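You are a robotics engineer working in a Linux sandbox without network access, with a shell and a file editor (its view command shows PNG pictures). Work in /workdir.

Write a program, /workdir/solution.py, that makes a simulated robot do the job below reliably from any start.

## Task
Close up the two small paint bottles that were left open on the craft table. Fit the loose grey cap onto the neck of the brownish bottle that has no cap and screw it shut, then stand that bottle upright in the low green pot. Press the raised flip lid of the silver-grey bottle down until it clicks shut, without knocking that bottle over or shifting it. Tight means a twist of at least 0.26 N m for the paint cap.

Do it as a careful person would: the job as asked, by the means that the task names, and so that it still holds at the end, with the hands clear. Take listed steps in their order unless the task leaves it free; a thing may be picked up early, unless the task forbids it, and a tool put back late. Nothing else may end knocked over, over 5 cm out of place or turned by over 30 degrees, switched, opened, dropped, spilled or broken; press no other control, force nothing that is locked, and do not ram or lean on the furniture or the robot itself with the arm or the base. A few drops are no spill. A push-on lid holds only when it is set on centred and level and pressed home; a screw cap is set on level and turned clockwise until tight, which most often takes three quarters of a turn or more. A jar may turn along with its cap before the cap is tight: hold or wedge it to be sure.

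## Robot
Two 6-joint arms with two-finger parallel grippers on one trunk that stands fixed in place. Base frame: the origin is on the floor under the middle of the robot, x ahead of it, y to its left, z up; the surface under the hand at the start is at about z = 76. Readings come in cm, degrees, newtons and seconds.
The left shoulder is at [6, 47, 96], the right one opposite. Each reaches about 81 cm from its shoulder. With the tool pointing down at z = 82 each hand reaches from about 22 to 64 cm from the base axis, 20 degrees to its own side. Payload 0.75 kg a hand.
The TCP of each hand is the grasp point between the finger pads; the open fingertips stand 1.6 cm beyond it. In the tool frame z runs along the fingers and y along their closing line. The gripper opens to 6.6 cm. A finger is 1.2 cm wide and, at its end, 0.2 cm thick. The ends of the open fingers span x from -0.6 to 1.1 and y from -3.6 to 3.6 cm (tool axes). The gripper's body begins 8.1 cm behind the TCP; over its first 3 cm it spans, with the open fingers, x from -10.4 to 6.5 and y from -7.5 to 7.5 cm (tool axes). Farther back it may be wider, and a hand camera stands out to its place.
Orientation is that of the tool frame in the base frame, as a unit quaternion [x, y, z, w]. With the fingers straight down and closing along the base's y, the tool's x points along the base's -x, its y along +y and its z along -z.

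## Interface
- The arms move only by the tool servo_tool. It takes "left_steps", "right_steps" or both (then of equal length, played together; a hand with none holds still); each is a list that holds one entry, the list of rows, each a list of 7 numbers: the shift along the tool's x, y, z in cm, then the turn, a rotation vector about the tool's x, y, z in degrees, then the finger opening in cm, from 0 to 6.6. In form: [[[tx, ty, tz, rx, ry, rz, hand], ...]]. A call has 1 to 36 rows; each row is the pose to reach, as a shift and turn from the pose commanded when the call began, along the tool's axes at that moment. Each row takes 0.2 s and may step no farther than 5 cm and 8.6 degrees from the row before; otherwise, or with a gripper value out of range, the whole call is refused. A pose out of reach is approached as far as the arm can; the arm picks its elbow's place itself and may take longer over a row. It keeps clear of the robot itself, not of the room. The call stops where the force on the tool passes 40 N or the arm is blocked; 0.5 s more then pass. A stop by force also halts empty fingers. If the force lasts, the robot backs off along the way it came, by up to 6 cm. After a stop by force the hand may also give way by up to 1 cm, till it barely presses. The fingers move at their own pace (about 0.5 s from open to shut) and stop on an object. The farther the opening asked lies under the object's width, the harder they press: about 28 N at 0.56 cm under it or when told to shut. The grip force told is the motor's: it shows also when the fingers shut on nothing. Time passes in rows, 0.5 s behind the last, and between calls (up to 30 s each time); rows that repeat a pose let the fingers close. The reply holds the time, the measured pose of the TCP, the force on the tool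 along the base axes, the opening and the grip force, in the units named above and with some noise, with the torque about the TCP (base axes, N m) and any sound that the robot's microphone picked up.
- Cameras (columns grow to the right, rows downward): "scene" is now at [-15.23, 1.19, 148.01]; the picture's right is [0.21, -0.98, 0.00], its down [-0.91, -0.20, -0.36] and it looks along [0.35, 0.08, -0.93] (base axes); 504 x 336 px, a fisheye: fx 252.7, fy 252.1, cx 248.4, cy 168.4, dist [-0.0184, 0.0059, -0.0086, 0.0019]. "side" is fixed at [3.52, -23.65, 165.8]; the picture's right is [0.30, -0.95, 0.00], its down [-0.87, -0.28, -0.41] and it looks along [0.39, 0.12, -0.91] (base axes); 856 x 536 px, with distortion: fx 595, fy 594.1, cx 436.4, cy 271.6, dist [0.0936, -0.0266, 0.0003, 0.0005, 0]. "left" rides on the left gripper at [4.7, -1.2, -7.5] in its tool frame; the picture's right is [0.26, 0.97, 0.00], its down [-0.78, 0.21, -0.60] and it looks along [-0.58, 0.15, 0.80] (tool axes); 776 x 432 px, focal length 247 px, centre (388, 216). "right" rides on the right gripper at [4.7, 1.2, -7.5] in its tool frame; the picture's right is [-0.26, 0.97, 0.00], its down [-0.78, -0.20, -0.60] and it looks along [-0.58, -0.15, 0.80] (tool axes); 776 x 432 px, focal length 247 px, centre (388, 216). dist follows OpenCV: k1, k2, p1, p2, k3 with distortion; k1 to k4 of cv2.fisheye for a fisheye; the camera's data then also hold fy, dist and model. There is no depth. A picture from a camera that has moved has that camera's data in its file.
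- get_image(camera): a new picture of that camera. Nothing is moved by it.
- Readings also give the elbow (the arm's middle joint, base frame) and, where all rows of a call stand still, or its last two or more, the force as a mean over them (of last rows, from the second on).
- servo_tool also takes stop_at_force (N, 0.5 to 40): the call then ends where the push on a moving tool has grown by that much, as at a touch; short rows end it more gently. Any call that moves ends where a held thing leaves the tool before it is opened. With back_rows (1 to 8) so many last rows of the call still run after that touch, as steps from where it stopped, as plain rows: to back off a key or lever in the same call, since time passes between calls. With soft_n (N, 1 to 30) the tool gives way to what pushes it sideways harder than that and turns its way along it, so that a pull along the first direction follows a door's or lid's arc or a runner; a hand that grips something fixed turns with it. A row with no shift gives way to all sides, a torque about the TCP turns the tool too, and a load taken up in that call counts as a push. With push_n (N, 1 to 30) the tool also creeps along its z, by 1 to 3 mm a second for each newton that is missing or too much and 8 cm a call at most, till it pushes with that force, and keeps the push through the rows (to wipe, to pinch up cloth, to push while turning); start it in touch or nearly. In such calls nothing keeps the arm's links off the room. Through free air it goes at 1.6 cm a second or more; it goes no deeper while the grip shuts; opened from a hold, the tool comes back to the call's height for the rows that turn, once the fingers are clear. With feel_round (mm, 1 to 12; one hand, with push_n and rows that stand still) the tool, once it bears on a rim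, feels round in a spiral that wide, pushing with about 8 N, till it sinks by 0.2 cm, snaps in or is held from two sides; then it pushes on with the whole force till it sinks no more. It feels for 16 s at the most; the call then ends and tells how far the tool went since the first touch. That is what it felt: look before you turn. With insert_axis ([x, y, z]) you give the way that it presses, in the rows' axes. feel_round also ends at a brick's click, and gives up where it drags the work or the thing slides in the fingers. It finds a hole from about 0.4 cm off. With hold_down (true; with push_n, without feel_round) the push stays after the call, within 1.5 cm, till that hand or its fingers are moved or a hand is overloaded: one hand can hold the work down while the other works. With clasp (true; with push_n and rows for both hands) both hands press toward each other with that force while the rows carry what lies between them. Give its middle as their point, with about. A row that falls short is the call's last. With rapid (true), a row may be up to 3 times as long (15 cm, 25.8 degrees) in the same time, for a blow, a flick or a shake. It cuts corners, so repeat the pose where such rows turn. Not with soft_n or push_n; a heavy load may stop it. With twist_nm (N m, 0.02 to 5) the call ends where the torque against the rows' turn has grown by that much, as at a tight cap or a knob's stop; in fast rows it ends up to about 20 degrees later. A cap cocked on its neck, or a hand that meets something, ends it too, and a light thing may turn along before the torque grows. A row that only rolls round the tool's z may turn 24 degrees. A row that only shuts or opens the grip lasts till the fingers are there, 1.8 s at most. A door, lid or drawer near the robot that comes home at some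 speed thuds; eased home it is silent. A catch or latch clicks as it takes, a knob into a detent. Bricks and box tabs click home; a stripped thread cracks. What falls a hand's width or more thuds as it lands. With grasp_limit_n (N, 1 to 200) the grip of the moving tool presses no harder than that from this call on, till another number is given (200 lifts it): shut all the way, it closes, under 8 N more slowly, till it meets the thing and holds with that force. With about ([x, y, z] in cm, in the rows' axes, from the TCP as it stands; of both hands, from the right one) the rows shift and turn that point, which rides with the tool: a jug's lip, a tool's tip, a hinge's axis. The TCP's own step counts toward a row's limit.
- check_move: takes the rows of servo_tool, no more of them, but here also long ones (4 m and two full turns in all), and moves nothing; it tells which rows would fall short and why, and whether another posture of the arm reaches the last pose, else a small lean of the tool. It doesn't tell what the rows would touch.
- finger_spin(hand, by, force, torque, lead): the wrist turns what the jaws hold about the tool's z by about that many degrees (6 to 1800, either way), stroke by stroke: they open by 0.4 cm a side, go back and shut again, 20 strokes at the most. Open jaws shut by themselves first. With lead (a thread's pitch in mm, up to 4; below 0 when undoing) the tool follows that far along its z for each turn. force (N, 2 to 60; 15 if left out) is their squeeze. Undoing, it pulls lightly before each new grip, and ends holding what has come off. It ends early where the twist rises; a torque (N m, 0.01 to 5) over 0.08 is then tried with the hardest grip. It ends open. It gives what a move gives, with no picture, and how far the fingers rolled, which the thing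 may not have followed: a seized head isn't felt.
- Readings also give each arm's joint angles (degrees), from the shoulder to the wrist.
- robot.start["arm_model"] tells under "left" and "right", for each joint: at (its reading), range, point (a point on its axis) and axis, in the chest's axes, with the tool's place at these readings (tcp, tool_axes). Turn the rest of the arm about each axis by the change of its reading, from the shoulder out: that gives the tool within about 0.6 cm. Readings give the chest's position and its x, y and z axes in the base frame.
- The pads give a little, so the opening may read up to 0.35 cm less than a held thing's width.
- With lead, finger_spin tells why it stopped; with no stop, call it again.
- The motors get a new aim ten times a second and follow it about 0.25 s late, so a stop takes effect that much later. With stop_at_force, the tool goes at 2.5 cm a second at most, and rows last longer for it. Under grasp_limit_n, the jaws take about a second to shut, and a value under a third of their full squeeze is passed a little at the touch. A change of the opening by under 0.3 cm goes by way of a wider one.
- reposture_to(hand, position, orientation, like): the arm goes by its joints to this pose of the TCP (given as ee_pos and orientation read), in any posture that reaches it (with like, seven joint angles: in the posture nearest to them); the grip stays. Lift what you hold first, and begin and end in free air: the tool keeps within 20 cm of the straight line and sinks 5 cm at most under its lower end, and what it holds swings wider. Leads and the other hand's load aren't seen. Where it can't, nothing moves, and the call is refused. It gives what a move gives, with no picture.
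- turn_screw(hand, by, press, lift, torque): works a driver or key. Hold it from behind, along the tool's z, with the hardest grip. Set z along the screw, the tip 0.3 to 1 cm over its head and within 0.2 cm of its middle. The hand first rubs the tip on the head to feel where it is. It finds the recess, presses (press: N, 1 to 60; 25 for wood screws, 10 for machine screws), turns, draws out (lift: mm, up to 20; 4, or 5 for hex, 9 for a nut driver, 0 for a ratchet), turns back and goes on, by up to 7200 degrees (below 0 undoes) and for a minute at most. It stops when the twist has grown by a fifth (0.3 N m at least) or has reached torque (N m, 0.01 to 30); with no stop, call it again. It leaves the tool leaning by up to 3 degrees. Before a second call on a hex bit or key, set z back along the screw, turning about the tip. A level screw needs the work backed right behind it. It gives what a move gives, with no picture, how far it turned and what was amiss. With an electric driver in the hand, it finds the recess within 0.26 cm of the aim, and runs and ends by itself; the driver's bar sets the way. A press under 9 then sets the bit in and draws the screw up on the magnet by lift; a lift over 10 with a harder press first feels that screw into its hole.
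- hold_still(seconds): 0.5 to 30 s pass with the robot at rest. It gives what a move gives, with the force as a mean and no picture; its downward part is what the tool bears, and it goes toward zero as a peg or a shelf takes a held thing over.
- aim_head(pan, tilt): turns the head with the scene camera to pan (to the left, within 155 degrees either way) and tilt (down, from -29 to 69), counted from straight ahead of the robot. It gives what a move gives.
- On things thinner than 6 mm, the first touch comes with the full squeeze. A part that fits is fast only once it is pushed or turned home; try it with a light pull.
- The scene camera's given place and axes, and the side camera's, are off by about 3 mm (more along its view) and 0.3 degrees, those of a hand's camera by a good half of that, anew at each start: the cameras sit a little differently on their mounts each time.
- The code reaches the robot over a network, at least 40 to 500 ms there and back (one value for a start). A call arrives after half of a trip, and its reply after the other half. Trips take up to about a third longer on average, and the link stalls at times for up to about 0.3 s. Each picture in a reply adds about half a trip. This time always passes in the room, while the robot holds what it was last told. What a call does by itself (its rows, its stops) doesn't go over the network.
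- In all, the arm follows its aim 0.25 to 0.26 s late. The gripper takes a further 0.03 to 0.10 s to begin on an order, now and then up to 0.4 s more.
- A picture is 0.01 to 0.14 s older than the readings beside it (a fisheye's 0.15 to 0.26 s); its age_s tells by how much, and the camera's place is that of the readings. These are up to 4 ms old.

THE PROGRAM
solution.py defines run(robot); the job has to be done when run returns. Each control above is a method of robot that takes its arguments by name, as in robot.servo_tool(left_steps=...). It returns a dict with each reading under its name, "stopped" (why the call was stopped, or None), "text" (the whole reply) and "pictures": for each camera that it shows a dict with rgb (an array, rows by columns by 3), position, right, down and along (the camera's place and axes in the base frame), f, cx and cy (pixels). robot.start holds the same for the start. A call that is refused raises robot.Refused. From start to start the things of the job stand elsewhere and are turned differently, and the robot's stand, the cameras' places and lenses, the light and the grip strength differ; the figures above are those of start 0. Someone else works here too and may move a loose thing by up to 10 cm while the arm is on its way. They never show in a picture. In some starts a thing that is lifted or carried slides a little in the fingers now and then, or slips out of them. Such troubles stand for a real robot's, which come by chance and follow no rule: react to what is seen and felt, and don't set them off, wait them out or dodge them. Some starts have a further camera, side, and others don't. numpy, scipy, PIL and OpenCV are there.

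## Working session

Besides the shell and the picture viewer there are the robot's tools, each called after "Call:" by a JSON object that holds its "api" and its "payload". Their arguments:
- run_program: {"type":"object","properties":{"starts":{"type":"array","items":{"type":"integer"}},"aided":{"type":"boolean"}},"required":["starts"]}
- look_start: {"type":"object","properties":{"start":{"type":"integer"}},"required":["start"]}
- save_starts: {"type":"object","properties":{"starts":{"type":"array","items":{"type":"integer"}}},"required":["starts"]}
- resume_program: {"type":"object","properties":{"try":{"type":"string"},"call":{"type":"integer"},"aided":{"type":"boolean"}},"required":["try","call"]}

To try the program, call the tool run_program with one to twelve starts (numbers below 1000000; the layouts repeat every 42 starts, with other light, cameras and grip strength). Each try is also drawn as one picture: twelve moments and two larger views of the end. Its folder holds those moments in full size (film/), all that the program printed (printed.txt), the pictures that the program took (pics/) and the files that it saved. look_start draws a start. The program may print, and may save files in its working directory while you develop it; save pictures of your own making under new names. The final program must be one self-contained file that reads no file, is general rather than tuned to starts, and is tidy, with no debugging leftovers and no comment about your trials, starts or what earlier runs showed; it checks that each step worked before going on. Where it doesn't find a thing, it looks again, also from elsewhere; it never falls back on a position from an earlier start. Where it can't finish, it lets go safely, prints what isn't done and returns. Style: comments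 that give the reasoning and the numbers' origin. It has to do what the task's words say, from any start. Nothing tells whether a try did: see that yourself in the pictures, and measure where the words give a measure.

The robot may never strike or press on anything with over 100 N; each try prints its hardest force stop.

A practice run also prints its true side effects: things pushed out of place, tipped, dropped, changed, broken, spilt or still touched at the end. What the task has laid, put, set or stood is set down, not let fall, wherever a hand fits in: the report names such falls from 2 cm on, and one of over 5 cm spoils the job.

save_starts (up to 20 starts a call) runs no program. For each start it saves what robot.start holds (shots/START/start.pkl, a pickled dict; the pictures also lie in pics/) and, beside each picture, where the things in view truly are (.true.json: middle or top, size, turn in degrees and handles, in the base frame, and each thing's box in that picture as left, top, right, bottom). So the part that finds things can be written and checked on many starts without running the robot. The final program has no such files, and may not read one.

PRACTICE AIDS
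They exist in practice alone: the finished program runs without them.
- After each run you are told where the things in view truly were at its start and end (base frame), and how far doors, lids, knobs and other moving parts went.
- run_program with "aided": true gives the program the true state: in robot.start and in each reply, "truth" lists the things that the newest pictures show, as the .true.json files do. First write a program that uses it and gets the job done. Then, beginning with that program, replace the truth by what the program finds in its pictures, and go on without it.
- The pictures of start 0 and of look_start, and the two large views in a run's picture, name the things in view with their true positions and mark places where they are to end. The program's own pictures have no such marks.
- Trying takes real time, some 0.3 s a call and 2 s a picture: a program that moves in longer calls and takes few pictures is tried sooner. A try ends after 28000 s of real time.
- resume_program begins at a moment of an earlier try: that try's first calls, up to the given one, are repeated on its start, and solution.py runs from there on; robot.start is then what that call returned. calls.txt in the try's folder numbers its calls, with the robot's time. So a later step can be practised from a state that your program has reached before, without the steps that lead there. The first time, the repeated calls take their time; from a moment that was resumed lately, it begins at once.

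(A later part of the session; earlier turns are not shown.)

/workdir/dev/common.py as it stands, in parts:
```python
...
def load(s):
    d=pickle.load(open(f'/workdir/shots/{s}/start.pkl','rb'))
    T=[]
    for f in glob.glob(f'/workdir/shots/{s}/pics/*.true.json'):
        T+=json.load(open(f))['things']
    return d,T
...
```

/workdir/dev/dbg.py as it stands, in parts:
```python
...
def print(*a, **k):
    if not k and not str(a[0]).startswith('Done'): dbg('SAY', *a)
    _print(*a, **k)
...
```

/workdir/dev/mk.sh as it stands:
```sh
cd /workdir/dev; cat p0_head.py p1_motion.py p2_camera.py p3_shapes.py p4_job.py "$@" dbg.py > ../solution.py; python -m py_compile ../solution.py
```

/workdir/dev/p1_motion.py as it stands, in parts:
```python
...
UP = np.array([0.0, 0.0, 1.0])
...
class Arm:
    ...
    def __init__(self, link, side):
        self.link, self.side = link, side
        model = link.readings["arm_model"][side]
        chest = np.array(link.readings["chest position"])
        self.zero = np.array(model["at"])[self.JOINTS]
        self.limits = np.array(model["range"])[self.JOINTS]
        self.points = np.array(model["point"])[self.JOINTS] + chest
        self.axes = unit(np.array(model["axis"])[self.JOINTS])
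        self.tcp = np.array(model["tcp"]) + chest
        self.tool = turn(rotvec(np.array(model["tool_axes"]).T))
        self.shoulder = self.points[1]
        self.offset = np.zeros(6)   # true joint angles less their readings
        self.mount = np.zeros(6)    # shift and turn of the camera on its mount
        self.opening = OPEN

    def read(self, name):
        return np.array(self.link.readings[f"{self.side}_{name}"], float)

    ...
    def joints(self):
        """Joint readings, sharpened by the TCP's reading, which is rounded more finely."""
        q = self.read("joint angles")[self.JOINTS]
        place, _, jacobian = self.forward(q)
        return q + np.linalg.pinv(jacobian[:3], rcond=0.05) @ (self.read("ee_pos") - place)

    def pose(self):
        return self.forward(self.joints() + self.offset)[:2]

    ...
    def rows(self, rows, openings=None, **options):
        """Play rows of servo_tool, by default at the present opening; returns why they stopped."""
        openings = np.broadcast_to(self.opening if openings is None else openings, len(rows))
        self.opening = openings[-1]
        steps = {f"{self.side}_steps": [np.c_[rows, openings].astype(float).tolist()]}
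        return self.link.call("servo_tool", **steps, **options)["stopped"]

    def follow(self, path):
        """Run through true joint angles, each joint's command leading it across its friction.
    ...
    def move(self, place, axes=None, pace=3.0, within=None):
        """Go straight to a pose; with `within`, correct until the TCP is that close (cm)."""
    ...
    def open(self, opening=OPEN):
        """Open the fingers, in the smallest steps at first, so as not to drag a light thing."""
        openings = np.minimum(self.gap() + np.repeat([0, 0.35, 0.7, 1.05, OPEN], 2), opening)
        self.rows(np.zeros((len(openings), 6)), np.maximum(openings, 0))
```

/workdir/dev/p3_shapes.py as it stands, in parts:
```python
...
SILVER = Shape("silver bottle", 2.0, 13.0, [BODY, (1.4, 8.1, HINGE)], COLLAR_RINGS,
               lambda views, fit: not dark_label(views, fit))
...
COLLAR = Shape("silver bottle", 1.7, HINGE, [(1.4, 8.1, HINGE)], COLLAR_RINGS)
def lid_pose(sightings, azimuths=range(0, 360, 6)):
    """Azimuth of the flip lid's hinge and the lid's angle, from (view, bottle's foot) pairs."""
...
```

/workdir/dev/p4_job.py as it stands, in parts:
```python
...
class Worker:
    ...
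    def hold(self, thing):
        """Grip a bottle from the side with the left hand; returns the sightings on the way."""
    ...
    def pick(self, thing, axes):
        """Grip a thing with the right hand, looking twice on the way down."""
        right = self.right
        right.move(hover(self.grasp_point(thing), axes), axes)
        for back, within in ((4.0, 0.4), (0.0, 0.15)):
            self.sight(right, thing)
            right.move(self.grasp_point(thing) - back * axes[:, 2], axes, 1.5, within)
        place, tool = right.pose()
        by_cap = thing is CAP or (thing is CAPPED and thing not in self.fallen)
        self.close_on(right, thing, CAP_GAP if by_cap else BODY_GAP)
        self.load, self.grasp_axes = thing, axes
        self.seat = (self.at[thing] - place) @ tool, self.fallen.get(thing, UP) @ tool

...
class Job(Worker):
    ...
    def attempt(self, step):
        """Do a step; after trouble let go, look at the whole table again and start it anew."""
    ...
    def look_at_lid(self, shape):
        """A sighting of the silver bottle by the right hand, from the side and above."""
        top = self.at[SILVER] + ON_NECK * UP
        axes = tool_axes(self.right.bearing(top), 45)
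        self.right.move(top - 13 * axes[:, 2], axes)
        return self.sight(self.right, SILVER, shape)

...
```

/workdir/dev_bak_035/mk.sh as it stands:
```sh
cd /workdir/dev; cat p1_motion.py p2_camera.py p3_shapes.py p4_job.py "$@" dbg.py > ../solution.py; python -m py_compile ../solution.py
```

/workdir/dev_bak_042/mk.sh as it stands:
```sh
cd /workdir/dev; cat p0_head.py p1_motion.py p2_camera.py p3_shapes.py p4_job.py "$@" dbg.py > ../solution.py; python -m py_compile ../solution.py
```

```bash
cd /workdir && cat > dev/creep.py <<'EOF'
import sys, glob, pickle, numpy as np
np.set_printoptions(precision=2, suppress=True)
for pat in sys.argv[1:]:
  for f in sorted(glob.glob(f'runs/{pat}_*/log.pkl')):
    L = pickle.load(open(f, 'rb')); out = []; seg = None; prev = None; n = 0
    for name, kw, r in L:
        if name == 'get_image': n = 0
        if name != 'servo_tool': continue
        n += 1
        held = r['left_gripper_force'] > 8 and r['left_finger_gap'] < 4
        if held and seg is None: seg = [prev]; tries = n - 1
        if seg is not None: seg.append(r)
        if not held and seg:
            P = np.array([s['left_ee_pos'] for s in seg[:-1]])
            key = 'silver paint bottle' if P[0][0] > 42 else 'stone taupe paint bottle'
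            T = [t for s in seg for t in s.get('truth', []) if t['name'] == key]
            if T:
                out.append(f"{key[:3]} n{tries} dz {P[:,2].min()-P[0,2]:+.2f} {P[:,2].max()-P[0,2]:+.2f} z{max(t['centre'][2] for t in T)-80.7:.1f} tilt{max(t['tilt'] for t in T)} sh{np.linalg.norm(np.subtract(T[-1]['centre'], T[0]['centre'])[:2]):.1f}")
            seg = None
        prev = r
    print(f[5:-8].replace('start', ''), ' | '.join(out))
EOF
python dev/creep.py 050 044 '03[5-9]'
```

```text
050_626034 sil n3 dz +0.00 +0.01 z0.0 tilt0 sh0.0
050_645054 sil n1 dz +0.00 +0.02 z0.0 tilt0 sh0.1
044_14023 sto n1 dz -0.07 +0.01 z0.0 tilt1 sh0.4 | sil n4 dz -0.01 +0.00 z0.0 tilt0 sh0.0
044_299999 sto n1 dz +0.00 +0.04 z0.0 tilt1 sh0.7 | sil n1 dz +0.00 +0.03 z0.0 tilt0 sh0.1
044_500011 sto n4 dz -0.03 +0.18 z0.2 tilt2 sh0.5 | sil n3 dz -0.07 +0.05 z0.1 tilt0 sh0.1
044_61207 sto n5 dz +0.00 +0.17 z0.2 tilt1 sh1.5 | sil n3 dz +0.00 +0.17 z0.2 tilt0 sh0.1
044_731 sto n2 dz -0.10 +0.01 z0.1 tilt3 sh1.9 | sil n2 dz +0.00 +0.04 z0.0 tilt0 sh0.1
044_88888 sto n4 dz +0.00 +0.38 z0.4 tilt2 sh1.0 | sil n2 dz +0.00 +0.07 z0.0 tilt0 sh0.1
035_36 sto n4 dz -0.06 +0.17 z0.2 tilt2 sh0.6 | sil n3 dz +0.00 +0.07 z0.1 tilt0 sh0.1
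035_37 sto n4 dz -0.04 +0.02 z0.0 tilt1 sh0.8 | sil n5 dz +0.00 +0.18 z0.2 tilt3 sh0.3
035_38 sto n1 dz -0.04 +0.00 z0.0 tilt0 sh0.0 | sto n1 dz -0.02 +0.06 z0.0 tilt1 sh0.4 | sil n2 dz +0.00 +0.00 z0.0 tilt0 sh0.1
035_39 sto n5 dz -0.02 +0.42 z0.5 tilt1 sh0.2 | sto n2 dz -0.07 +0.01 z0.0 tilt2 sh0.2 | sil n3 dz +0.00 +0.01 z0.0 tilt0 sh0.1
036_36 sto n2 dz -0.04 +0.19 z0.2 tilt1 sh0.7 | sil n3 dz +0.00 +0.09 z0.1 tilt0 sh0.1
036_37 sto n1 dz -0.02 +0.03 z0.0 tilt1 sh0.8 | sil n1 dz +0.00 +0.03 z0.0 tilt0 sh0.1
036_38 sto n2 dz +0.00 +0.14 z0.1 tilt1 sh0.3 | sto n9 dz -0.05 +0.02 z0.0 tilt1 sh0.2 | sil n2 dz +0.00 +0.01 z0.0 tilt0 sh0.1
036_5 sto n1 dz -0.05 +0.02 z0.1 tilt1 sh0.7 | sil n3 dz +0.00 +0.08 z0.1 tilt0 sh0.2
037_36 sto n4 dz -0.01 +0.15 z0.1 tilt1 sh0.7 | sil n1 dz +0.00 +0.11 z0.1 tilt0 sh0.1
037_37 sto n2 dz -0.04 +0.03 z0.0 tilt1 sh1.1 | sil n1 dz +0.00 +0.01 z0.0 tilt0 sh0.2
037_38 sto n2 dz +0.00 +0.00 z0.0 tilt0 sh0.0 | sto n5 dz +0.00 +0.33 z0.3 tilt2 sh0.6 | sil n1 dz +0.00 +0.03 z0.0 tilt0 sh0.1
037_5 sto n1 dz -0.01 +0.05 z0.0 tilt1 sh0.7 | sil n1 dz +0.00 +0.00 z0.0 tilt0 sh0.2
```

```bash
cd /workdir && python - <<'EOF'
p='dev/p4_job.py'; s=open(p).read()
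old='''        right = self.right
        azimuth, _ = lid_pose(self.hold(SILVER) + [self.look_at_lid(COLLAR)])
'''
new='''        right = self.right
        sightings = self.hold(SILVER)
        # A soft arm at rest may creep up by 4 mm. It bears down by as much, for a bottle that
        # hangs clear of the table would swing between the fingers under the push.
        self.left.move(self.left.pose()[0] - 0.4 * UP, pace=0.2)
        azimuth, _ = lid_pose(sightings + [self.look_at_lid(COLLAR)])
'''
assert s.count(old)==1
open(p,'w').write(s.replace(old,new))
EOF
cat > dev/lidonly.py <<'EOF'


def run(robot):
    job = Job(robot)
    close = job.close_on
    def lifted(arm, thing, gap):
        close(arm, thing, gap)
        # every other try: leave a standing upward command, as after five corrections
        if int(abs(robot.start['left_ee_pos'][0]) * 100) % 2:
            print('with upward command')
            arm.rows(np.tile(np.r_[0.8 * UP @ arm.pose()[1], 0, 0, 0], (4, 1)))
    job.close_on = lifted
    print(job.attempt(job.shut_lid))
EOF
sh dev/mk.sh lidonly.py
```

```text
(no output)
```

Call:
{"api": "run_program", "payload": {"starts": [645054,626034,37,39,61207,88888], "aided": true}}

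```text
start 645054: the program ran to its end; ended at 180 s after 72 calls; force stops 0; side effects: none; picture: runs/055_start645054/film.png
truly, at the start (base frame, cm): stone taupe paint bottle middle [46.8, 0.2, 80.7], turned -143.0 degrees; water pot top [45.0, -39.0, 76.4], turned -45.0 degrees; silver bottle flip lid middle [48.2, 8.6, 87.2], turned to 70.0 degrees (shut 0.0, open 150.0); paint cap middle [47.0, 9.0, 84.9], turned 180.0 degrees; silver paint bottle middle [47.0, 9.0, 80.7], turned 180.0 degrees; stone taupe bottle flip lid middle [47.0, -17.0, 78.0], turned to -0.0 degrees (shut 0.0, open 150.0); paint cap middle [47.0, -17.0, 76.8], turned 180.0 degrees; water pot middle [45.0, -39.0, 79.2], turned -45.0 degrees; flat paintbrush middle [57.8, -9.7, 77.2], turned 0.0 degrees; clay heart middle [64.4, -1.6, 77.4], turned 180.0 degrees; red paint dish middle [45.0, -53.0, 77.3], turned 180.0 degrees; clay flower middle [69.9, -11.9, 78.9], turned 180.0 degrees; grape middle [70.4, 23.3, 79.9], turned 180.0 degrees; grape middle [71.7, 21.6, 80.7], turned 180.0 degrees; tea biscuit middle [68.2, 27.2, 79.0], turned 177.0 degrees; tea biscuit middle [67.5, 28.8, 79.2], turned 177.0 degrees
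truly, at the end (base frame, cm): stone taupe paint bottle middle [46.8, 0.2, 80.7], turned -143.0 degrees; water pot top [45.0, -39.0, 76.4], turned -45.0 degrees; silver bottle flip lid middle [47.2, 8.9, 86.0], turned to -0.0 degrees (shut 0.0, open 150.0); water pot middle [45.0, -39.0, 79.2], turned -45.0 degrees; paint cap middle [47.2, 8.9, 84.9], turned -180.0 degrees; red paint dish middle [45.0, -53.0, 77.3], turned 180.0 degrees; silver paint bottle middle [47.2, 8.9, 80.7], turned -180.0 degrees; stone taupe bottle flip lid middle [47.0, -17.0, 78.0], turned to -0.0 degrees (shut 0.0, open 150.0); paint cap middle [47.0, -17.0, 76.8], turned 180.0 degrees; fine paintbrush middle [33.0, -63.3, 76.4], turned -89.0 degrees; blue paint dish middle [45.0, -61.5, 77.3], turned 180.0 degrees; wide paintbrush middle [37.0, -63.3, 76.4], turned -89.0 degrees; blank canvas middle [63.0, -46.0, 76.8], turned -92.0 degrees; yellow paint dish middle [45.0, -70.0, 77.3], turned 180.0 degrees; flat paintbrush middle [57.8, -9.7, 77.2], turned 0.0 degrees; tea biscuit middle [68.2, 27.2, 79.0], turned 177.0 degrees
truly, parts that move: silver bottle flip lid turns from 0 (shut) to 150 (open) degrees: 70 at the start, -0 to 70 on the way, -0 at the end; stone taupe bottle flip lid turns from 0 (shut) to 150 (open) degrees: -0 at the start, -0 to -0 on the way, -0 at the end; ivory bottle flip lid turns from 0 (shut) to 150 (open) degrees: -0 at the start, -0 to -0 on the way, -0 at the end; raw sienna bottle flip lid turns from 0 (shut) to 150 (open) degrees: 0 at the start, 0 to 0 on the way, 0 at the end
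True

start 626034: the program ran to its end; ended at 163 s after 75 calls; force stops 0; side effects: none; picture: runs/055_start626034/film.png
truly, at the start (base frame, cm): stone taupe paint bottle middle [47.4, -9.9, 80.7], turned 10.0 degrees; water pot top [38.6, -35.8, 76.4], turned -68.0 degrees; silver bottle flip lid middle [48.2, -1.4, 87.2], turned to 70.0 degrees (shut 0.0, open 150.0); paint cap middle [47.0, -1.0, 84.9], turned 180.0 degrees; water pot middle [38.6, -35.8, 79.2], turned -68.0 degrees; stone taupe bottle flip lid middle [47.0, -27.0, 78.0], turned to -0.0 degrees (shut 0.0, open 150.0); silver paint bottle middle [47.0, -1.0, 80.7], turned -180.0 degrees; paint cap middle [47.0, -27.0, 76.8], turned 180.0 degrees; flat paintbrush middle [57.9, -19.7, 77.2], turned 0.0 degrees
truly, at the end (base frame, cm): stone taupe paint bottle middle [47.4, -9.9, 80.7], turned 10.0 degrees; water pot top [38.6, -35.8, 76.4], turned -68.0 degrees; silver bottle flip lid middle [47.2, -1.1, 86.0], turned to -0.0 degrees (shut 0.0, open 150.0); water pot middle [38.6, -35.8, 79.2], turned -68.0 degrees; stone taupe bottle flip lid middle [47.0, -27.0, 78.0], turned to -0.0 degrees (shut 0.0, open 150.0); paint cap middle [47.0, -27.0, 76.8], turned 180.0 degrees; red paint dish middle [45.0, -63.0, 77.3], turned 180.0 degrees; paint cap middle [47.2, -1.1, 84.9], turned 180.0 degrees; flat paintbrush middle [57.9, -19.7, 77.2], turned 0.0 degrees; silver paint bottle middle [47.2, -1.1, 80.7], turned 180.0 degrees; fine paintbrush middle [33.0, -73.3, 76.4], turned -89.0 degrees; blue paint dish middle [45.0, -71.5, 77.3], turned 180.0 degrees; blank canvas middle [63.0, -56.0, 76.8], turned -92.0 degrees; wide paintbrush middle [37.0,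 -73.3, 76.4], turned -89.0 degrees; tea biscuit middle [68.1, 17.3, 79.0], turned 177.0 degrees
truly, parts that move: silver bottle flip lid turns from 0 (shut) to 150 (open) degrees: 70 at the start, -0 to 70 on the way, -0 at the end; stone taupe bottle flip lid turns from 0 (shut) to 150 (open) degrees: -0 at the start, -0 to -0 on the way, -0 at the end; raw sienna bottle flip lid turns from 0 (shut) to 150 (open) degrees: 0 at the start, 0 to 0 on the way, 0 at the end
True

start 37: the program ran to its end; ended at 173 s after 75 calls; force stops 0; side effects: none; picture: runs/055_start37/film.png
truly, at the start (base frame, cm): stone taupe paint bottle middle [48.8, -7.7, 80.7], turned -14.0 degrees; water pot top [40.8, -30.8, 76.4], turned -33.0 degrees; silver bottle flip lid middle [53.2, 3.6, 87.2], turned to 70.0 degrees (shut 0.0, open 150.0); paint cap middle [52.0, 4.0, 84.9], turned 180.0 degrees; silver paint bottle middle [52.0, 4.0, 80.7], turned 180.0 degrees; water pot middle [40.8, -30.8, 79.2], turned -33.0 degrees; stone taupe bottle flip lid middle [52.0, -22.0, 78.0], turned to -0.0 degrees (shut 0.0, open 150.0); paint cap middle [52.0, -22.0, 76.8], turned 180.0 degrees; flat paintbrush middle [62.8, -14.7, 77.2], turned 0.0 degrees; right table drawer middle [47.9, -29.0, 65.3], slid to 0.0 (shut 0.0, open 33.0)
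truly, at the end (base frame, cm): stone taupe paint bottle middle [48.8, -7.7, 80.7], turned -14.0 degrees; water pot top [40.8, -30.8, 76.4], turned -33.0 degrees; silver bottle flip lid middle [51.9, 4.1, 86.0], turned to -0.0 degrees (shut 0.0, open 150.0); water pot middle [40.8, -30.8, 79.2], turned -33.0 degrees; stone taupe bottle flip lid middle [52.0, -22.0, 78.0], turned to -0.0 degrees (shut 0.0, open 150.0); paint cap middle [52.0, -22.0, 76.8], turned 180.0 degrees; paint cap middle [51.9, 4.1, 84.9], turned -178.0 degrees; red paint dish middle [50.0, -58.0, 77.3], turned 180.0 degrees; silver paint bottle middle [51.9, 4.1, 80.7], turned -178.0 degrees; fine paintbrush middle [38.0, -68.3, 76.4], turned -89.0 degrees; right table drawer middle [47.9, -29.0, 65.3], slid to 0.0 (shut 0.0, open 33.0); wide paintbrush middle [42.0, -68.3, 76.4], turned -89.0 degrees; blue paint dish middle [50.0, -66.5, 77.3], turned 180.0 degrees; left table drawer middle [48.0, 43.0, 65.3], slid to 0.0 (shut 0.0, open 33.0); blank canvas middle [68.0, -51.0, 76.8], turned -92.0 degrees; flat paintbrush middle [62.8, -14.7, 77.2], turned 0.0 degrees
truly, parts that move: silver bottle flip lid turns from 0 (shut) to 150 (open) degrees: 70 at the start, -0 to 70 on the way, -0 at the end; stone taupe bottle flip lid turns from 0 (shut) to 150 (open) degrees: -0 at the start, -0 to -0 on the way, -0 at the end; right table drawer slides from 0 (shut) to 330 (open) mm: 0 at the start, 0 to 0 on the way, 0 at the end; left table drawer slides from 0 (shut) to 330 (open) mm: 0 at the start, 0 to 0 on the way, 0 at the end
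with upward command
True

start 39: the program ran to its end; ended at 167 s after 72 calls; force stops 0; side effects: none; picture: runs/055_start39/film.png
truly, at the start (base frame, cm): stone taupe paint bottle middle [47.4, -8.1, 80.7], turned -71.0 degrees; water pot top [40.2, -38.6, 76.4], turned -42.0 degrees; silver bottle flip lid middle [48.2, 3.6, 87.2], turned to 70.0 degrees (shut 0.0, open 150.0); paint cap middle [47.0, 4.0, 84.9], turned 180.0 degrees; silver paint bottle middle [47.0, 4.0, 80.7], turned 180.0 degrees; stone taupe bottle flip lid middle [47.0, -22.0, 78.0], turned to -0.0 degrees (shut 0.0, open 150.0); paint cap middle [47.0, -22.0, 76.8], turned 180.0 degrees; water pot middle [40.2, -38.6, 79.2], turned -42.0 degrees; flat paintbrush middle [57.8, -14.7, 77.2], turned 0.0 degrees; clay heart middle [64.4, -6.6, 77.4], turned 180.0 degrees; clay flower middle [69.9, -16.9, 78.9], turned 180.0 degrees; tea biscuit middle [67.5, 23.8, 79.2], turned 177.0 degrees; tea biscuit middle [68.2, 22.2, 79.0], turned 177.0 degrees; grape middle [70.4, 18.3, 79.9], turned 180.0 degrees; grape middle [71.7, 16.6, 80.7], turned 180.0 degrees; grape middle [72.5, 19.2, 82.2], turned 180.0 degrees
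truly, at the end (base frame, cm): stone taupe paint bottle middle [47.4, -8.1, 80.7], turned -71.0 degrees; water pot top [40.2, -38.6, 76.4], turned -42.0 degrees; silver bottle flip lid middle [46.7, 3.9, 86.0], turned to -0.0 degrees (shut 0.0, open 150.0); water pot middle [40.2, -38.6, 79.2], turned -42.0 degrees; stone taupe bottle flip lid middle [47.0, -22.0, 78.0], turned to -0.0 degrees (shut 0.0, open 150.0); paint cap middle [47.0, -22.0, 76.8], turned 180.0 degrees; paint cap middle [46.7, 3.8, 84.9], turned 179.0 degrees; red paint dish middle [45.0, -58.0, 77.3], turned 180.0 degrees; silver paint bottle middle [46.7, 3.8, 80.7], turned 179.0 degrees; fine paintbrush middle [33.0, -68.3, 76.4], turned -89.0 degrees; blue paint dish middle [45.0, -66.5, 77.3], turned 180.0 degrees; wide paintbrush middle [37.0, -68.3, 76.4], turned -89.0 degrees; blank canvas middle [63.0, -51.0, 76.8], turned -92.0 degrees; flat paintbrush middle [57.8, -14.7, 77.2], turned 0.0 degrees; tea biscuit middle [67.5, 23.8, 79.2], turned 177.0 degrees; tea biscuit middle [68.2, 22.2, 79.0], turned 177.0 degrees
truly, parts that move: silver bottle flip lid turns from 0 (shut) to 150 (open) degrees: 70 at the start, -0 to 70 on the way, -0 at the end; stone taupe bottle flip lid turns from 0 (shut) to 150 (open) degrees: -0 at the start, -0 to -0 on the way, -0 at the end; raw sienna bottle flip lid turns from 0 (shut) to 150 (open) degrees: 0 at the start, 0 to 0 on the way, 0 at the end
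with upward command
True

start 61207: the program ran to its end; ended at 170 s after 75 calls; force stops 0; side effects: none; picture: runs/055_start61207/film.png
truly, at the start (base frame, cm): stone taupe paint bottle middle [45.8, -7.1, 80.7], turned -75.0 degrees; water pot top [38.1, -35.6, 76.4], turned 60.0 degrees; silver bottle flip lid middle [48.2, 3.6, 87.2], turned to 70.0 degrees (shut 0.0, open 150.0); paint cap middle [47.0, 4.0, 84.9], turned 180.0 degrees; water pot middle [38.1, -35.6, 79.2], turned 60.0 degrees; silver paint bottle middle [47.0, 4.0, 80.7], turned 180.0 degrees; stone taupe bottle flip lid middle [47.0, -22.0, 78.0], turned to -0.0 degrees (shut 0.0, open 150.0); paint cap middle [47.0, -22.0, 76.8], turned 180.0 degrees; flat paintbrush middle [57.8, -14.7, 77.2], turned 0.0 degrees; red paint dish middle [45.0, -58.0, 77.3], turned 180.0 degrees; clay heart middle [64.4, -6.6, 77.4], turned 180.0 degrees; blank canvas middle [63.0, -51.0, 76.8], turned -92.0 degrees; tea biscuit middle [67.5, 23.8, 79.2], turned 177.0 degrees; tea biscuit middle [68.2, 22.2, 79.0], turned 177.0 degrees; clay flower middle [69.9, -16.9, 78.9], turned 180.0 degrees; grape middle [69.1, 19.1, 78.5], turned 180.0 degrees
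truly, at the end (base frame, cm): stone taupe paint bottle middle [45.8, -7.1, 80.7], turned -75.0 degrees; water pot top [38.1, -35.6, 76.4], turned 60.0 degrees; silver bottle flip lid middle [47.2, 4.0, 86.0], turned to -0.0 degrees (shut 0.0, open 150.0); water pot middle [38.1, -35.6, 79.2], turned 60.0 degrees; stone taupe bottle flip lid middle [47.0, -22.0, 78.0], turned to -0.0 degrees (shut 0.0, open 150.0); paint cap middle [47.0, -22.0, 76.8], turned 180.0 degrees; red paint dish middle [45.0, -58.0, 77.3], turned 180.0 degrees; paint cap middle [47.2, 3.9, 84.9], turned -179.0 degrees; silver paint bottle middle [47.2, 3.9, 80.7], turned -179.0 degrees; fine paintbrush middle [33.0, -68.3, 76.4], turned -89.0 degrees; blue paint dish middle [45.0, -66.5, 77.3], turned 180.0 degrees; wide paintbrush middle [37.0, -68.3, 76.4], turned -89.0 degrees; blank canvas middle [63.0, -51.0, 76.8], turned -92.0 degrees; flat paintbrush middle [57.8, -14.7, 77.2], turned 0.0 degrees; tea biscuit middle [67.5, 23.8, 79.2], turned 177.0 degrees; tea biscuit middle [68.2, 22.2, 79.0], turned 177.0 degrees
truly, parts that move: silver bottle flip lid turns from 0 (shut) to 150 (open) degrees: 70 at the start, -0 to 70 on the way, -0 at the end; stone taupe bottle flip lid turns from 0 (shut) to 150 (open) degrees: -0 at the start, -0 to -0 on the way, -0 at the end; ivory bottle flip lid turns from 0 (shut) to 150 (open) degrees: -0 at the start, -0 to -0 on the way, -0 at the end; raw sienna bottle flip lid turns from 0 (shut) to 150 (open) degrees: 0 at the start, 0 to 0 on the way, 0 at the end
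True

start 88888: the program ran to its end; ended at 176 s after 72 calls; force stops 0; side effects: none; picture: runs/055_start88888/film.png
truly, at the start (base frame, cm): stone taupe paint bottle middle [46.3, -2.8, 80.7], turned -122.0 degrees; water pot top [35.2, -24.6, 76.4], turned 57.0 degrees; silver bottle flip lid middle [48.2, 8.6, 87.2], turned to 70.0 degrees (shut 0.0, open 150.0); paint cap middle [47.0, 9.0, 84.9], turned 180.0 degrees; silver paint bottle middle [47.0, 9.0, 80.7], turned 180.0 degrees; water pot middle [35.2, -24.6, 79.2], turned 57.0 degrees; stone taupe bottle flip lid middle [47.0, -17.0, 78.0], turned to -0.0 degrees (shut 0.0, open 150.0); paint cap middle [47.0, -17.0, 76.8], turned 180.0 degrees; flat paintbrush middle [57.8, -9.7, 77.2], turned 0.0 degrees; clay heart middle [64.4, -1.6, 77.4], turned 180.0 degrees; tea biscuit middle [67.5, 28.8, 79.2], turned 177.0 degrees; tea biscuit middle [68.2, 27.2, 79.0], turned 177.0 degrees; clay flower middle [69.9, -11.9, 78.9], turned 180.0 degrees; grape middle [70.4, 23.3, 79.9], turned 180.0 degrees; grape middle [71.7, 21.6, 80.7], turned 180.0 degrees; grape middle [72.5, 24.2, 82.2], turned 180.0 degrees
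truly, at the end (base frame, cm): stone taupe paint bottle middle [46.3, -2.8, 80.7], turned -122.0 degrees; water pot top [35.2, -24.6, 76.4], turned 57.0 degrees; silver bottle flip lid middle [47.0, 8.9, 86.0], turned to -0.0 degrees (shut 0.0, open 150.0); water pot middle [35.2, -24.6, 79.2], turned 57.0 degrees; paint cap middle [47.0, 8.9, 84.9], turned 180.0 degrees; red paint dish middle [45.0, -53.0, 77.3], turned 180.0 degrees; silver paint bottle middle [47.0, 8.9, 80.7], turned 180.0 degrees; fine paintbrush middle [33.0, -63.3, 76.4], turned -89.0 degrees; stone taupe bottle flip lid middle [47.0, -17.0, 78.0], turned to -0.0 degrees (shut 0.0, open 150.0); paint cap middle [47.0, -17.0, 76.8], turned 180.0 degrees; blue paint dish middle [45.0, -61.5, 77.3], turned 180.0 degrees; wide paintbrush middle [37.0, -63.3, 76.4], turned -89.0 degrees; blank canvas middle [63.0, -46.0, 76.8], turned -92.0 degrees; yellow paint dish middle [45.0, -70.0, 77.3], turned 180.0 degrees; tea biscuit middle [68.2, 27.2, 79.0], turned 177.0 degrees; flat paintbrush middle [57.8, -9.7, 77.2], turned 0.0 degrees
truly, parts that move: silver bottle flip lid turns from 0 (shut) to 150 (open) degrees: 70 at the start, -0 to 70 on the way, -0 at the end; stone taupe bottle flip lid turns from 0 (shut) to 150 (open) degrees: -0 at the start, -0 to -0 on the way, -0 at the end; ivory bottle flip lid turns from 0 (shut) to 150 (open) degrees: -0 at the start, -0 to -0 on the way, -0 at the end; raw sienna bottle flip lid turns from 0 (shut) to 150 (open) degrees: 0 at the start, 0 to 0 on the way, 0 at the end
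with upward command
True
```

```bash
cd /workdir && python dev/creep.py 055
```

```text
055_37 sil n2 dz -0.04 +0.21 z0.2 tilt0 sh0.1
055_39 sil n1 dz +0.00 +0.12 z0.1 tilt0 sh0.4
055_61207 sil n3 dz -0.02 +0.20 z0.2 tilt1 sh0.2
055_626034 sil n4 dz +0.00 +0.15 z0.2 tilt1 sh0.2
055_645054 sil n3 dz -0.03 +0.00 z0.0 tilt0 sh0.2
055_88888 sil n1 dz +0.00 +0.10 z0.1 tilt1 sh0.1
```

```bash
cd /workdir && cat > dev/creep2.py <<'EOF'
import sys, pickle, numpy as np
np.set_printoptions(precision=2, suppress=True)
for run in sys.argv[1:]:
    L = pickle.load(open(f'runs/{run}/log.pkl', 'rb')); prev = None; p0 = None; print(run)
    for name, kw, r in L:
        if name != 'servo_tool': continue
        held = r['left_gripper_force'] > 8 and r['left_finger_gap'] < 4 and r['left_ee_pos'][0] > 42
        if held and p0 is None: p0 = np.array(prev['left_ee_pos']); last = None
        if p0 is not None:
            T = {t['name']: t for t in r.get('truth', [])}
            b, l = T.get('silver paint bottle', {}), T.get('silver bottle flip lid', {})
            row = (str(np.round(np.array(r['left_ee_pos']) - p0, 2)), b.get('centre'), b.get('tilt'), l.get('now'))
            if row != last: print(' ', 'L' if 'left_steps' in kw else 'R', round(r['t']), *row)
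            last = row
            if not held: break
        prev = r
EOF
python dev/creep2.py 055_start61207 055_start626034 055_start39
```

```text
055_start61207
  L 121 [0.12 0.1  0.2 ] [47.2, 4.1, 80.9] 1 70.0
  L 122 [ 0.21  0.01 -0.02] [47.2, 4.0, 80.7] 0 70.0
  R 126 [ 0.22 -0.01 -0.01] [47.2, 4.0, 80.7] 0 70.0
  R 129 [ 0.23 -0.02 -0.01] [47.3, 4.0, 80.7] 0 70.0
  R 131 [ 0.22 -0.03 -0.01] [47.2, 4.0, 80.7] 0 70.0
  R 138 [ 0.22 -0.03 -0.01] [47.2, 4.0, 80.7] 0 -0.0
  R 140 [ 0.22 -0.03 -0.01] [47.2, 3.9, 80.7] 0 -0.0
  R 143 [ 0.22 -0.04 -0.01] [47.2, 3.9, 80.7] 0 -0.0
  L 153 [ 0.21 -0.04 -0.04] [47.2, 3.9, 80.7] 0 -0.0
055_start626034
  L 118 [ 0.02 -0.02  0.  ] [47.0, -1.0, 80.7] 0 70.0
  L 120 [ 0.1  -0.13  0.1 ] [47.1, -1.1, 80.8] 0 70.0
  R 123 [ 0.12 -0.13  0.13] [47.1, -1.1, 80.8] 0 70.0
  R 126 [ 0.13 -0.13  0.14] [47.2, -1.1, 80.8] 0 70.0
  R 128 [ 0.14 -0.13  0.15] [47.2, -1.1, 80.9] 0 70.0
  R 131 [ 0.15 -0.13  0.15] [47.2, -1.1, 80.9] 1 70.0
  R 133 [ 0.13 -0.13  0.15] [47.2, -1.1, 80.9] 1 70.0
  R 136 [ 0.14 -0.13  0.15] [47.2, -1.1, 80.9] 1 15.7
  R 139 [ 0.14 -0.13  0.15] [47.2, -1.1, 80.9] 1 -0.0
  R 142 [ 0.14 -0.12  0.15] [47.2, -1.1, 80.9] 1 -0.0
  R 145 [ 0.15 -0.12  0.15] [47.2, -1.1, 80.9] 1 -0.0
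  L 148 [ 0.15 -0.12  0.15] [47.2, -1.1, 80.7] 0 -0.0
055_start39
  L 120 [0.02 0.01 0.01] [46.9, 3.9, 80.7] 0 70.0
  L 121 [0.02 0.01 0.02] [46.9, 3.9, 80.7] 0 70.0
  L 123 [-0.08 -0.06  0.04] [46.8, 3.8, 80.7] 0 70.0
  R 127 [-0.03  0.02  0.05] [46.9, 3.9, 80.7] 0 70.0
  R 129 [-0.05  0.02  0.05] [46.8, 3.9, 80.7] 0 70.0
  R 132 [-0.06  0.02  0.06] [46.8, 3.9, 80.7] 0 70.0
  R 133 [-0.07  0.02  0.06] [46.8, 3.9, 80.7] 0 70.0
  R 135 [-0.08  0.02  0.07] [46.8, 3.9, 80.7] 0 70.0
  R 138 [-0.09  0.01  0.08] [46.8, 3.9, 80.7] 0 -0.0
  R 140 [-0.09  0.01  0.08] [46.8, 3.9, 80.8] 0 -0.0
  R 142 [-0.1   0.01  0.09] [46.8, 3.9, 80.8] 0 -0.0
  R 145 [-0.1  0.   0.1] [46.8, 3.9, 80.8] 0 -0.0
  R 148 [-0.1   0.    0.12] [46.8, 3.9, 80.8] 0 -0.0
  L 151 [-0.11  0.02  0.04] [46.7, 3.8, 80.7] 0 -0.0
```

```bash
cd /workdir && python - <<'EOF'
p='dev/p4_job.py'; s=open(p).read()
old=s[s.index("        # A soft arm at rest may creep up"):s.index("        azimuth, _ = lid_pose(sightings")]
new='''        # A bottle that hangs clear of the table would swing between the fingers under the push,
        # and an arm at rest may creep up by 4 mm. So the wrist nods by 2 degrees, or 7 mm.
        left.follow([left.joints() + left.offset + [0, 0, 0, 0, 2, 0]])
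'''
s=s.replace(old,new).replace('''        right = self.right
        sightings = self.hold(SILVER)''','''        left, right = self.left, self.right
        sightings = self.hold(SILVER)''')
open(p,'w').write(s)
import pickle, numpy as np
L=pickle.load(open('runs/055_start39/log.pkl','rb')); m=L[0][2]['arm_model']['left']
print(np.linalg.norm(np.cross(np.array(m['tcp'])-m['point'][5], m['axis'][5])))
EOF
sh dev/mk.sh lidonly.py
```

```text
19.972357602800024
```

Call:
{"api": "run_program", "payload": {"starts": [626034,37,39,61207], "aided": true}}

```text
start 626034: the program ran to its end; ended at 156 s after 75 calls; force stops 0; side effects: none; picture: runs/056_start626034/film.png
truly, at the start (base frame, cm): stone taupe paint bottle middle [47.4, -9.9, 80.7], turned 10.0 degrees; water pot top [38.6, -35.8, 76.4], turned -68.0 degrees; silver bottle flip lid middle [48.2, -1.4, 87.2], turned to 70.0 degrees (shut 0.0, open 150.0); paint cap middle [47.0, -1.0, 84.9], turned 180.0 degrees; water pot middle [38.6, -35.8, 79.2], turned -68.0 degrees; stone taupe bottle flip lid middle [47.0, -27.0, 78.0], turned to -0.0 degrees (shut 0.0, open 150.0); silver paint bottle middle [47.0, -1.0, 80.7], turned -180.0 degrees; paint cap middle [47.0, -27.0, 76.8], turned 180.0 degrees; flat paintbrush middle [57.9, -19.7, 77.2], turned 0.0 degrees
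truly, at the end (base frame, cm): stone taupe paint bottle middle [47.4, -9.9, 80.7], turned 10.0 degrees; water pot top [38.6, -35.8, 76.4], turned -68.0 degrees; silver bottle flip lid middle [47.0, -1.0, 86.0], turned to -0.0 degrees (shut 0.0, open 150.0); water pot middle [38.6, -35.8, 79.2], turned -68.0 degrees; stone taupe bottle flip lid middle [47.0, -27.0, 78.0], turned to -0.0 degrees (shut 0.0, open 150.0); paint cap middle [47.0, -27.0, 76.8], turned 180.0 degrees; red paint dish middle [45.0, -63.0, 77.3], turned 180.0 degrees; paint cap middle [47.0, -1.0, 84.9], turned -180.0 degrees; silver paint bottle middle [47.0, -1.0, 80.7], turned -180.0 degrees; flat paintbrush middle [57.9, -19.7, 77.2], turned 0.0 degrees; fine paintbrush middle [33.0, -73.3, 76.4], turned -89.0 degrees; blue paint dish middle [45.0, -71.5, 77.3], turned 180.0 degrees; blank canvas middle [63.0, -56.0, 76.8], turned -92.0 degrees; wide paintbrush middle [37.0, -73.3, 76.4], turned -89.0 degrees
truly, parts that move: silver bottle flip lid turns from 0 (shut) to 150 (open) degrees: 70 at the start, -0 to 70 on the way, -0 at the end; stone taupe bottle flip lid turns from 0 (shut) to 150 (open) degrees: -0 at the start, -0 to -0 on the way, -0 at the end; raw sienna bottle flip lid turns from 0 (shut) to 150 (open) degrees: 0 at the start, 0 to 0 on the way, 0 at the end
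True

start 37: the program ran to its end; ended at 166 s after 74 calls; force stops 0; side effects: none; picture: runs/056_start37/film.png
truly, at the start (base frame, cm): stone taupe paint bottle middle [48.8, -7.7, 80.7], turned -14.0 degrees; water pot top [40.8, -30.8, 76.4], turned -33.0 degrees; silver bottle flip lid middle [53.2, 3.6, 87.2], turned to 70.0 degrees (shut 0.0, open 150.0); paint cap middle [52.0, 4.0, 84.9], turned 180.0 degrees; silver paint bottle middle [52.0, 4.0, 80.7], turned 180.0 degrees; water pot middle [40.8, -30.8, 79.2], turned -33.0 degrees; stone taupe bottle flip lid middle [52.0, -22.0, 78.0], turned to -0.0 degrees (shut 0.0, open 150.0); paint cap middle [52.0, -22.0, 76.8], turned 180.0 degrees; flat paintbrush middle [62.8, -14.7, 77.2], turned 0.0 degrees; right table drawer middle [47.9, -29.0, 65.3], slid to 0.0 (shut 0.0, open 33.0)
truly, at the end (base frame, cm): stone taupe paint bottle middle [48.8, -7.7, 80.7], turned -14.0 degrees; water pot top [40.8, -30.8, 76.4], turned -33.0 degrees; silver bottle flip lid middle [51.7, 4.1, 86.0], turned to -0.0 degrees (shut 0.0, open 150.0); water pot middle [40.8, -30.8, 79.2], turned -33.0 degrees; stone taupe bottle flip lid middle [52.0, -22.0, 78.0], turned to -0.0 degrees (shut 0.0, open 150.0); paint cap middle [52.0, -22.0, 76.8], turned 180.0 degrees; paint cap middle [51.7, 4.1, 84.9], turned -180.0 degrees; red paint dish middle [50.0, -58.0, 77.3], turned 180.0 degrees; silver paint bottle middle [51.7, 4.1, 80.7], turned -180.0 degrees; fine paintbrush middle [38.0, -68.3, 76.4], turned -89.0 degrees; right table drawer middle [47.9, -29.0, 65.3], slid to 0.0 (shut 0.0, open 33.0); wide paintbrush middle [42.0, -68.3, 76.4], turned -89.0 degrees; blue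 paint dish middle [50.0, -66.5, 77.3], turned 180.0 degrees; left table drawer middle [48.0, 43.0, 65.3], slid to 0.0 (shut 0.0, open 33.0); blank canvas middle [68.0, -51.0, 76.8], turned -92.0 degrees; flat paintbrush middle [62.8, -14.7, 77.2], turned 0.0 degrees
truly, parts that move: silver bottle flip lid turns from 0 (shut) to 150 (open) degrees: 70 at the start, -0 to 70 on the way, -0 at the end; stone taupe bottle flip lid turns from 0 (shut) to 150 (open) degrees: -0 at the start, -0 to -0 on the way, -0 at the end; right table drawer slides from 0 (shut) to 330 (open) mm: 0 at the start, 0 to 0 on the way, 0 at the end; left table drawer slides from 0 (shut) to 330 (open) mm: 0 at the start, 0 to 0 on the way, 0 at the end
with upward command
True

start 39: the program ran to its end; ended at 309 s after 145 calls; force stops 0; side effects: none; picture: runs/056_start39/film.png
truly, at the start (base frame, cm): stone taupe paint bottle middle [47.4, -8.1, 80.7], turned -71.0 degrees; water pot top [40.2, -38.6, 76.4], turned -42.0 degrees; silver bottle flip lid middle [48.2, 3.6, 87.2], turned to 70.0 degrees (shut 0.0, open 150.0); paint cap middle [47.0, 4.0, 84.9], turned 180.0 degrees; silver paint bottle middle [47.0, 4.0, 80.7], turned 180.0 degrees; stone taupe bottle flip lid middle [47.0, -22.0, 78.0], turned to -0.0 degrees (shut 0.0, open 150.0); paint cap middle [47.0, -22.0, 76.8], turned 180.0 degrees; water pot middle [40.2, -38.6, 79.2], turned -42.0 degrees; flat paintbrush middle [57.8, -14.7, 77.2], turned 0.0 degrees; clay heart middle [64.4, -6.6, 77.4], turned 180.0 degrees; clay flower middle [69.9, -16.9, 78.9], turned 180.0 degrees; tea biscuit middle [67.5, 23.8, 79.2], turned 177.0 degrees; tea biscuit middle [68.2, 22.2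, 79.0], turned 177.0 degrees; grape middle [70.4, 18.3, 79.9], turned 180.0 degrees; grape middle [71.7, 16.6, 80.7], turned 180.0 degrees; grape middle [72.5, 19.2, 82.2], turned 180.0 degrees
truly, at the end (base frame, cm): stone taupe paint bottle middle [47.4, -8.1, 80.7], turned -71.0 degrees; water pot top [40.2, -38.6, 76.4], turned -42.0 degrees; silver bottle flip lid middle [46.4, 4.1, 86.0], turned to -0.0 degrees (shut 0.0, open 150.0); water pot middle [40.2, -38.6, 79.2], turned -42.0 degrees; stone taupe bottle flip lid middle [47.0, -22.0, 78.0], turned to -0.0 degrees (shut 0.0, open 150.0); paint cap middle [47.0, -22.0, 76.8], turned 180.0 degrees; paint cap middle [46.4, 4.1, 84.9], turned 179.0 degrees; red paint dish middle [45.0, -58.0, 77.3], turned 180.0 degrees; silver paint bottle middle [46.4, 4.1, 80.7], turned 179.0 degrees; fine paintbrush middle [33.0, -68.3, 76.4], turned -89.0 degrees; blue paint dish middle [45.0, -66.5, 77.3], turned 180.0 degrees; wide paintbrush middle [37.0, -68.3, 76.4], turned -89.0 degrees; blank canvas middle [63.0, -51.0, 76.8], turned -92.0 degrees; flat paintbrush middle [57.8, -14.7, 77.2], turned 0.0 degrees; tea biscuit middle [67.5, 23.8, 79.2], turned 177.0 degrees; tea biscuit middle [68.2, 22.2, 79.0], turned 177.0 degrees
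truly, parts that move: silver bottle flip lid turns from 0 (shut) to 150 (open) degrees: 70 at the start, -0 to 70 on the way, -0 at the end; stone taupe bottle flip lid turns from 0 (shut) to 150 (open) degrees: -0 at the start, -0 to -0 on the way, -0 at the end; raw sienna bottle flip lid turns from 0 (shut) to 150 (open) degrees: 0 at the start, 0 to 0 on the way, 0 at the end
with upward command
Trouble: something holds the right hand up
with upward command
True

start 61207: the program ran to its end; ended at 304 s after 145 calls; force stops 0; side effects: none; picture: runs/056_start61207/film.png
truly, at the start (base frame, cm): stone taupe paint bottle middle [45.8, -7.1, 80.7], turned -75.0 degrees; water pot top [38.1, -35.6, 76.4], turned 60.0 degrees; silver bottle flip lid middle [48.2, 3.6, 87.2], turned to 70.0 degrees (shut 0.0, open 150.0); paint cap middle [47.0, 4.0, 84.9], turned 180.0 degrees; water pot middle [38.1, -35.6, 79.2], turned 60.0 degrees; silver paint bottle middle [47.0, 4.0, 80.7], turned 180.0 degrees; stone taupe bottle flip lid middle [47.0, -22.0, 78.0], turned to -0.0 degrees (shut 0.0, open 150.0); paint cap middle [47.0, -22.0, 76.8], turned 180.0 degrees; flat paintbrush middle [57.8, -14.7, 77.2], turned 0.0 degrees; red paint dish middle [45.0, -58.0, 77.3], turned 180.0 degrees; clay heart middle [64.4, -6.6, 77.4], turned 180.0 degrees; blank canvas middle [63.0, -51.0, 76.8], turned -92.0 degrees; tea biscuit middle [67.5, 23.8, 79.2], turned 177.0 degrees; tea biscuit middle [68.2, 22.2, 79.0], turned 177.0 degrees; clay flower middle [69.9, -16.9, 78.9], turned 180.0 degrees; grape middle [69.1, 19.1, 78.5], turned 180.0 degrees
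truly, at the end (base frame, cm): stone taupe paint bottle middle [45.8, -7.1, 80.7], turned -75.0 degrees; water pot top [38.1, -35.6, 76.4], turned 60.0 degrees; silver bottle flip lid middle [47.2, 3.9, 86.0], turned to -0.0 degrees (shut 0.0, open 150.0); water pot middle [38.1, -35.6, 79.2], turned 60.0 degrees; stone taupe bottle flip lid middle [47.0, -22.0, 78.0], turned to -0.0 degrees (shut 0.0, open 150.0); paint cap middle [47.0, -22.0, 76.8], turned 180.0 degrees; red paint dish middle [45.0, -58.0, 77.3], turned 180.0 degrees; paint cap middle [47.2, 3.8, 84.9], turned -180.0 degrees; silver paint bottle middle [47.2, 3.8, 80.7], turned -180.0 degrees; fine paintbrush middle [33.0, -68.3, 76.4], turned -89.0 degrees; blue paint dish middle [45.0, -66.5, 77.3], turned 180.0 degrees; wide paintbrush middle [37.0, -68.3, 76.4], turned -89.0 degrees; blank canvas middle [63.0, -51.0, 76.8], turned -92.0 degrees; flat paintbrush middle [57.8, -14.7, 77.2], turned 0.0 degrees; tea biscuit middle [67.5, 23.8, 79.2], turned 177.0 degrees; tea biscuit middle [68.2, 22.2, 79.0], turned 177.0 degrees
truly, parts that move: silver bottle flip lid turns from 0 (shut) to 150 (open) degrees: 70 at the start, -0 to 70 on the way, -0 at the end; stone taupe bottle flip lid turns from 0 (shut) to 150 (open) degrees: -0 at the start, -0 to -0 on the way, -0 at the end; ivory bottle flip lid turns from 0 (shut) to 150 (open) degrees: -0 at the start, -0 to -0 on the way, -0 at the end; raw sienna bottle flip lid turns from 0 (shut) to 150 (open) degrees: 0 at the start, 0 to 0 on the way, 0 at the end
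Trouble: something holds the right hand up
True
```

```bash
cd /workdir && python dev/creep.py 056 && python dev/creep2.py 056_start626034 056_start37 056_start39 056_start61207
```

```text
056_37 sil n2 dz +0.00 +0.01 z0.0 tilt0 sh0.3
056_39 sil n2 dz -0.11 +0.00 z0.0 tilt0 sh0.3 | sil n2 dz +0.00 +0.03 z0.0 tilt0 sh0.3
056_61207 sil n5 dz +0.00 +0.03 z0.0 tilt0 sh0.1 | sil n2 dz +0.00 +0.05 z0.0 tilt1 sh0.1
056_626034 sil n4 dz +0.00 +0.03 z0.0 tilt0 sh0.0
056_start626034
  L 112 [ 0.   -0.03  0.01] [47.0, -1.0, 80.7] 0 70.0
  L 114 [ 0.02 -0.03  0.01] [47.0, -1.0, 80.7] 0 70.0
  R 117 [ 0.05 -0.04  0.03] [47.1, -1.0, 80.7] 0 70.0
  R 121 [ 0.05 -0.05  0.03] [47.1, -1.0, 80.7] 0 70.0
  R 123 [ 0.05 -0.05  0.03] [47.0, -1.0, 80.7] 0 70.0
  R 126 [ 0.04 -0.06  0.03] [47.0, -1.0, 80.7] 0 70.0
  R 129 [ 0.04 -0.06  0.03] [47.0, -1.0, 80.7] 0 14.3
  R 132 [ 0.04 -0.06  0.03] [47.0, -1.0, 80.7] 0 -0.0
  R 138 [ 0.03 -0.06  0.03] [47.0, -1.0, 80.7] 0 -0.0
  L 141 [ 0.04 -0.05  0.04] [47.0, -1.0, 80.7] 0 -0.0
056_start37
  L 119 [ 0.   -0.02  0.01] [52.0, 4.0, 80.7] 0 70.0
  L 120 [-0.12  0.06  0.  ] [51.9, 4.1, 80.7] 0 70.0
  L 122 [-0.09  0.07  0.  ] [51.9, 4.1, 80.7] 0 70.0
  R 126 [-0.12  0.08  0.  ] [51.9, 4.1, 80.7] 0 70.0
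  R 128 [-0.14  0.09  0.  ] [51.8, 4.1, 80.7] 0 70.0
  R 130 [-0.16  0.09  0.  ] [51.8, 4.1, 80.7] 0 70.0
  R 132 [-0.17  0.09  0.  ] [51.8, 4.1, 80.7] 0 70.0
  R 134 [-0.19  0.08  0.  ] [51.8, 4.1, 80.7] 0 70.0
  R 137 [-0.2   0.09  0.  ] [51.8, 4.1, 80.7] 0 -0.0
  R 139 [-0.21  0.09  0.  ] [51.8, 4.1, 80.7] 0 -0.0
  R 141 [-0.22  0.09  0.  ] [51.8, 4.1, 80.7] 0 -0.0
  R 144 [-0.23  0.09  0.  ] [51.8, 4.1, 80.7] 0 -0.0
  R 147 [-0.24  0.09  0.  ] [51.8, 4.1, 80.7] 0 -0.0
  L 149 [-0.2   0.12 -0.07] [51.7, 4.1, 80.7] 0 -0.0
056_start39
  L 116 [-0.02  0.   -0.11] [46.9, 3.9, 80.7] 0 70.0
  L 117 [-0.09  0.07 -0.08] [46.8, 3.9, 80.7] 0 70.0
  L 118 [-0.08  0.07 -0.09] [46.8, 4.0, 80.7] 0 70.0
  R 122 [-0.1   0.09 -0.08] [46.8, 4.0, 80.7] 0 70.0
  R 125 [-0.11  0.09 -0.08] [46.7, 4.0, 80.7] 0 70.0
  R 127 [-0.11  0.1  -0.08] [46.7, 4.0, 80.7] 0 70.0
  R 128 [-0.12  0.11 -0.08] [46.7, 4.0, 80.7] 0 70.0
  R 137 [-0.11  0.11 -0.08] [46.7, 4.0, 80.7] 0 70.0
056_start61207
  L 120 [ 0.   -0.03  0.02] [47.0, 4.0, 80.7] 0 70.0
  L 121 [ 0.07 -0.04  0.02] [47.0, 4.0, 80.7] 0 70.0
  R 125 [ 0.1  -0.06  0.03] [47.1, 3.9, 80.7] 0 70.0
  R 128 [ 0.11 -0.07  0.03] [47.1, 3.9, 80.7] 0 70.0
  R 133 [ 0.12 -0.07  0.03] [47.1, 3.9, 80.7] 0 70.0
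  R 136 [ 0.11 -0.08  0.03] [47.1, 3.9, 80.7] 0 70.0
```

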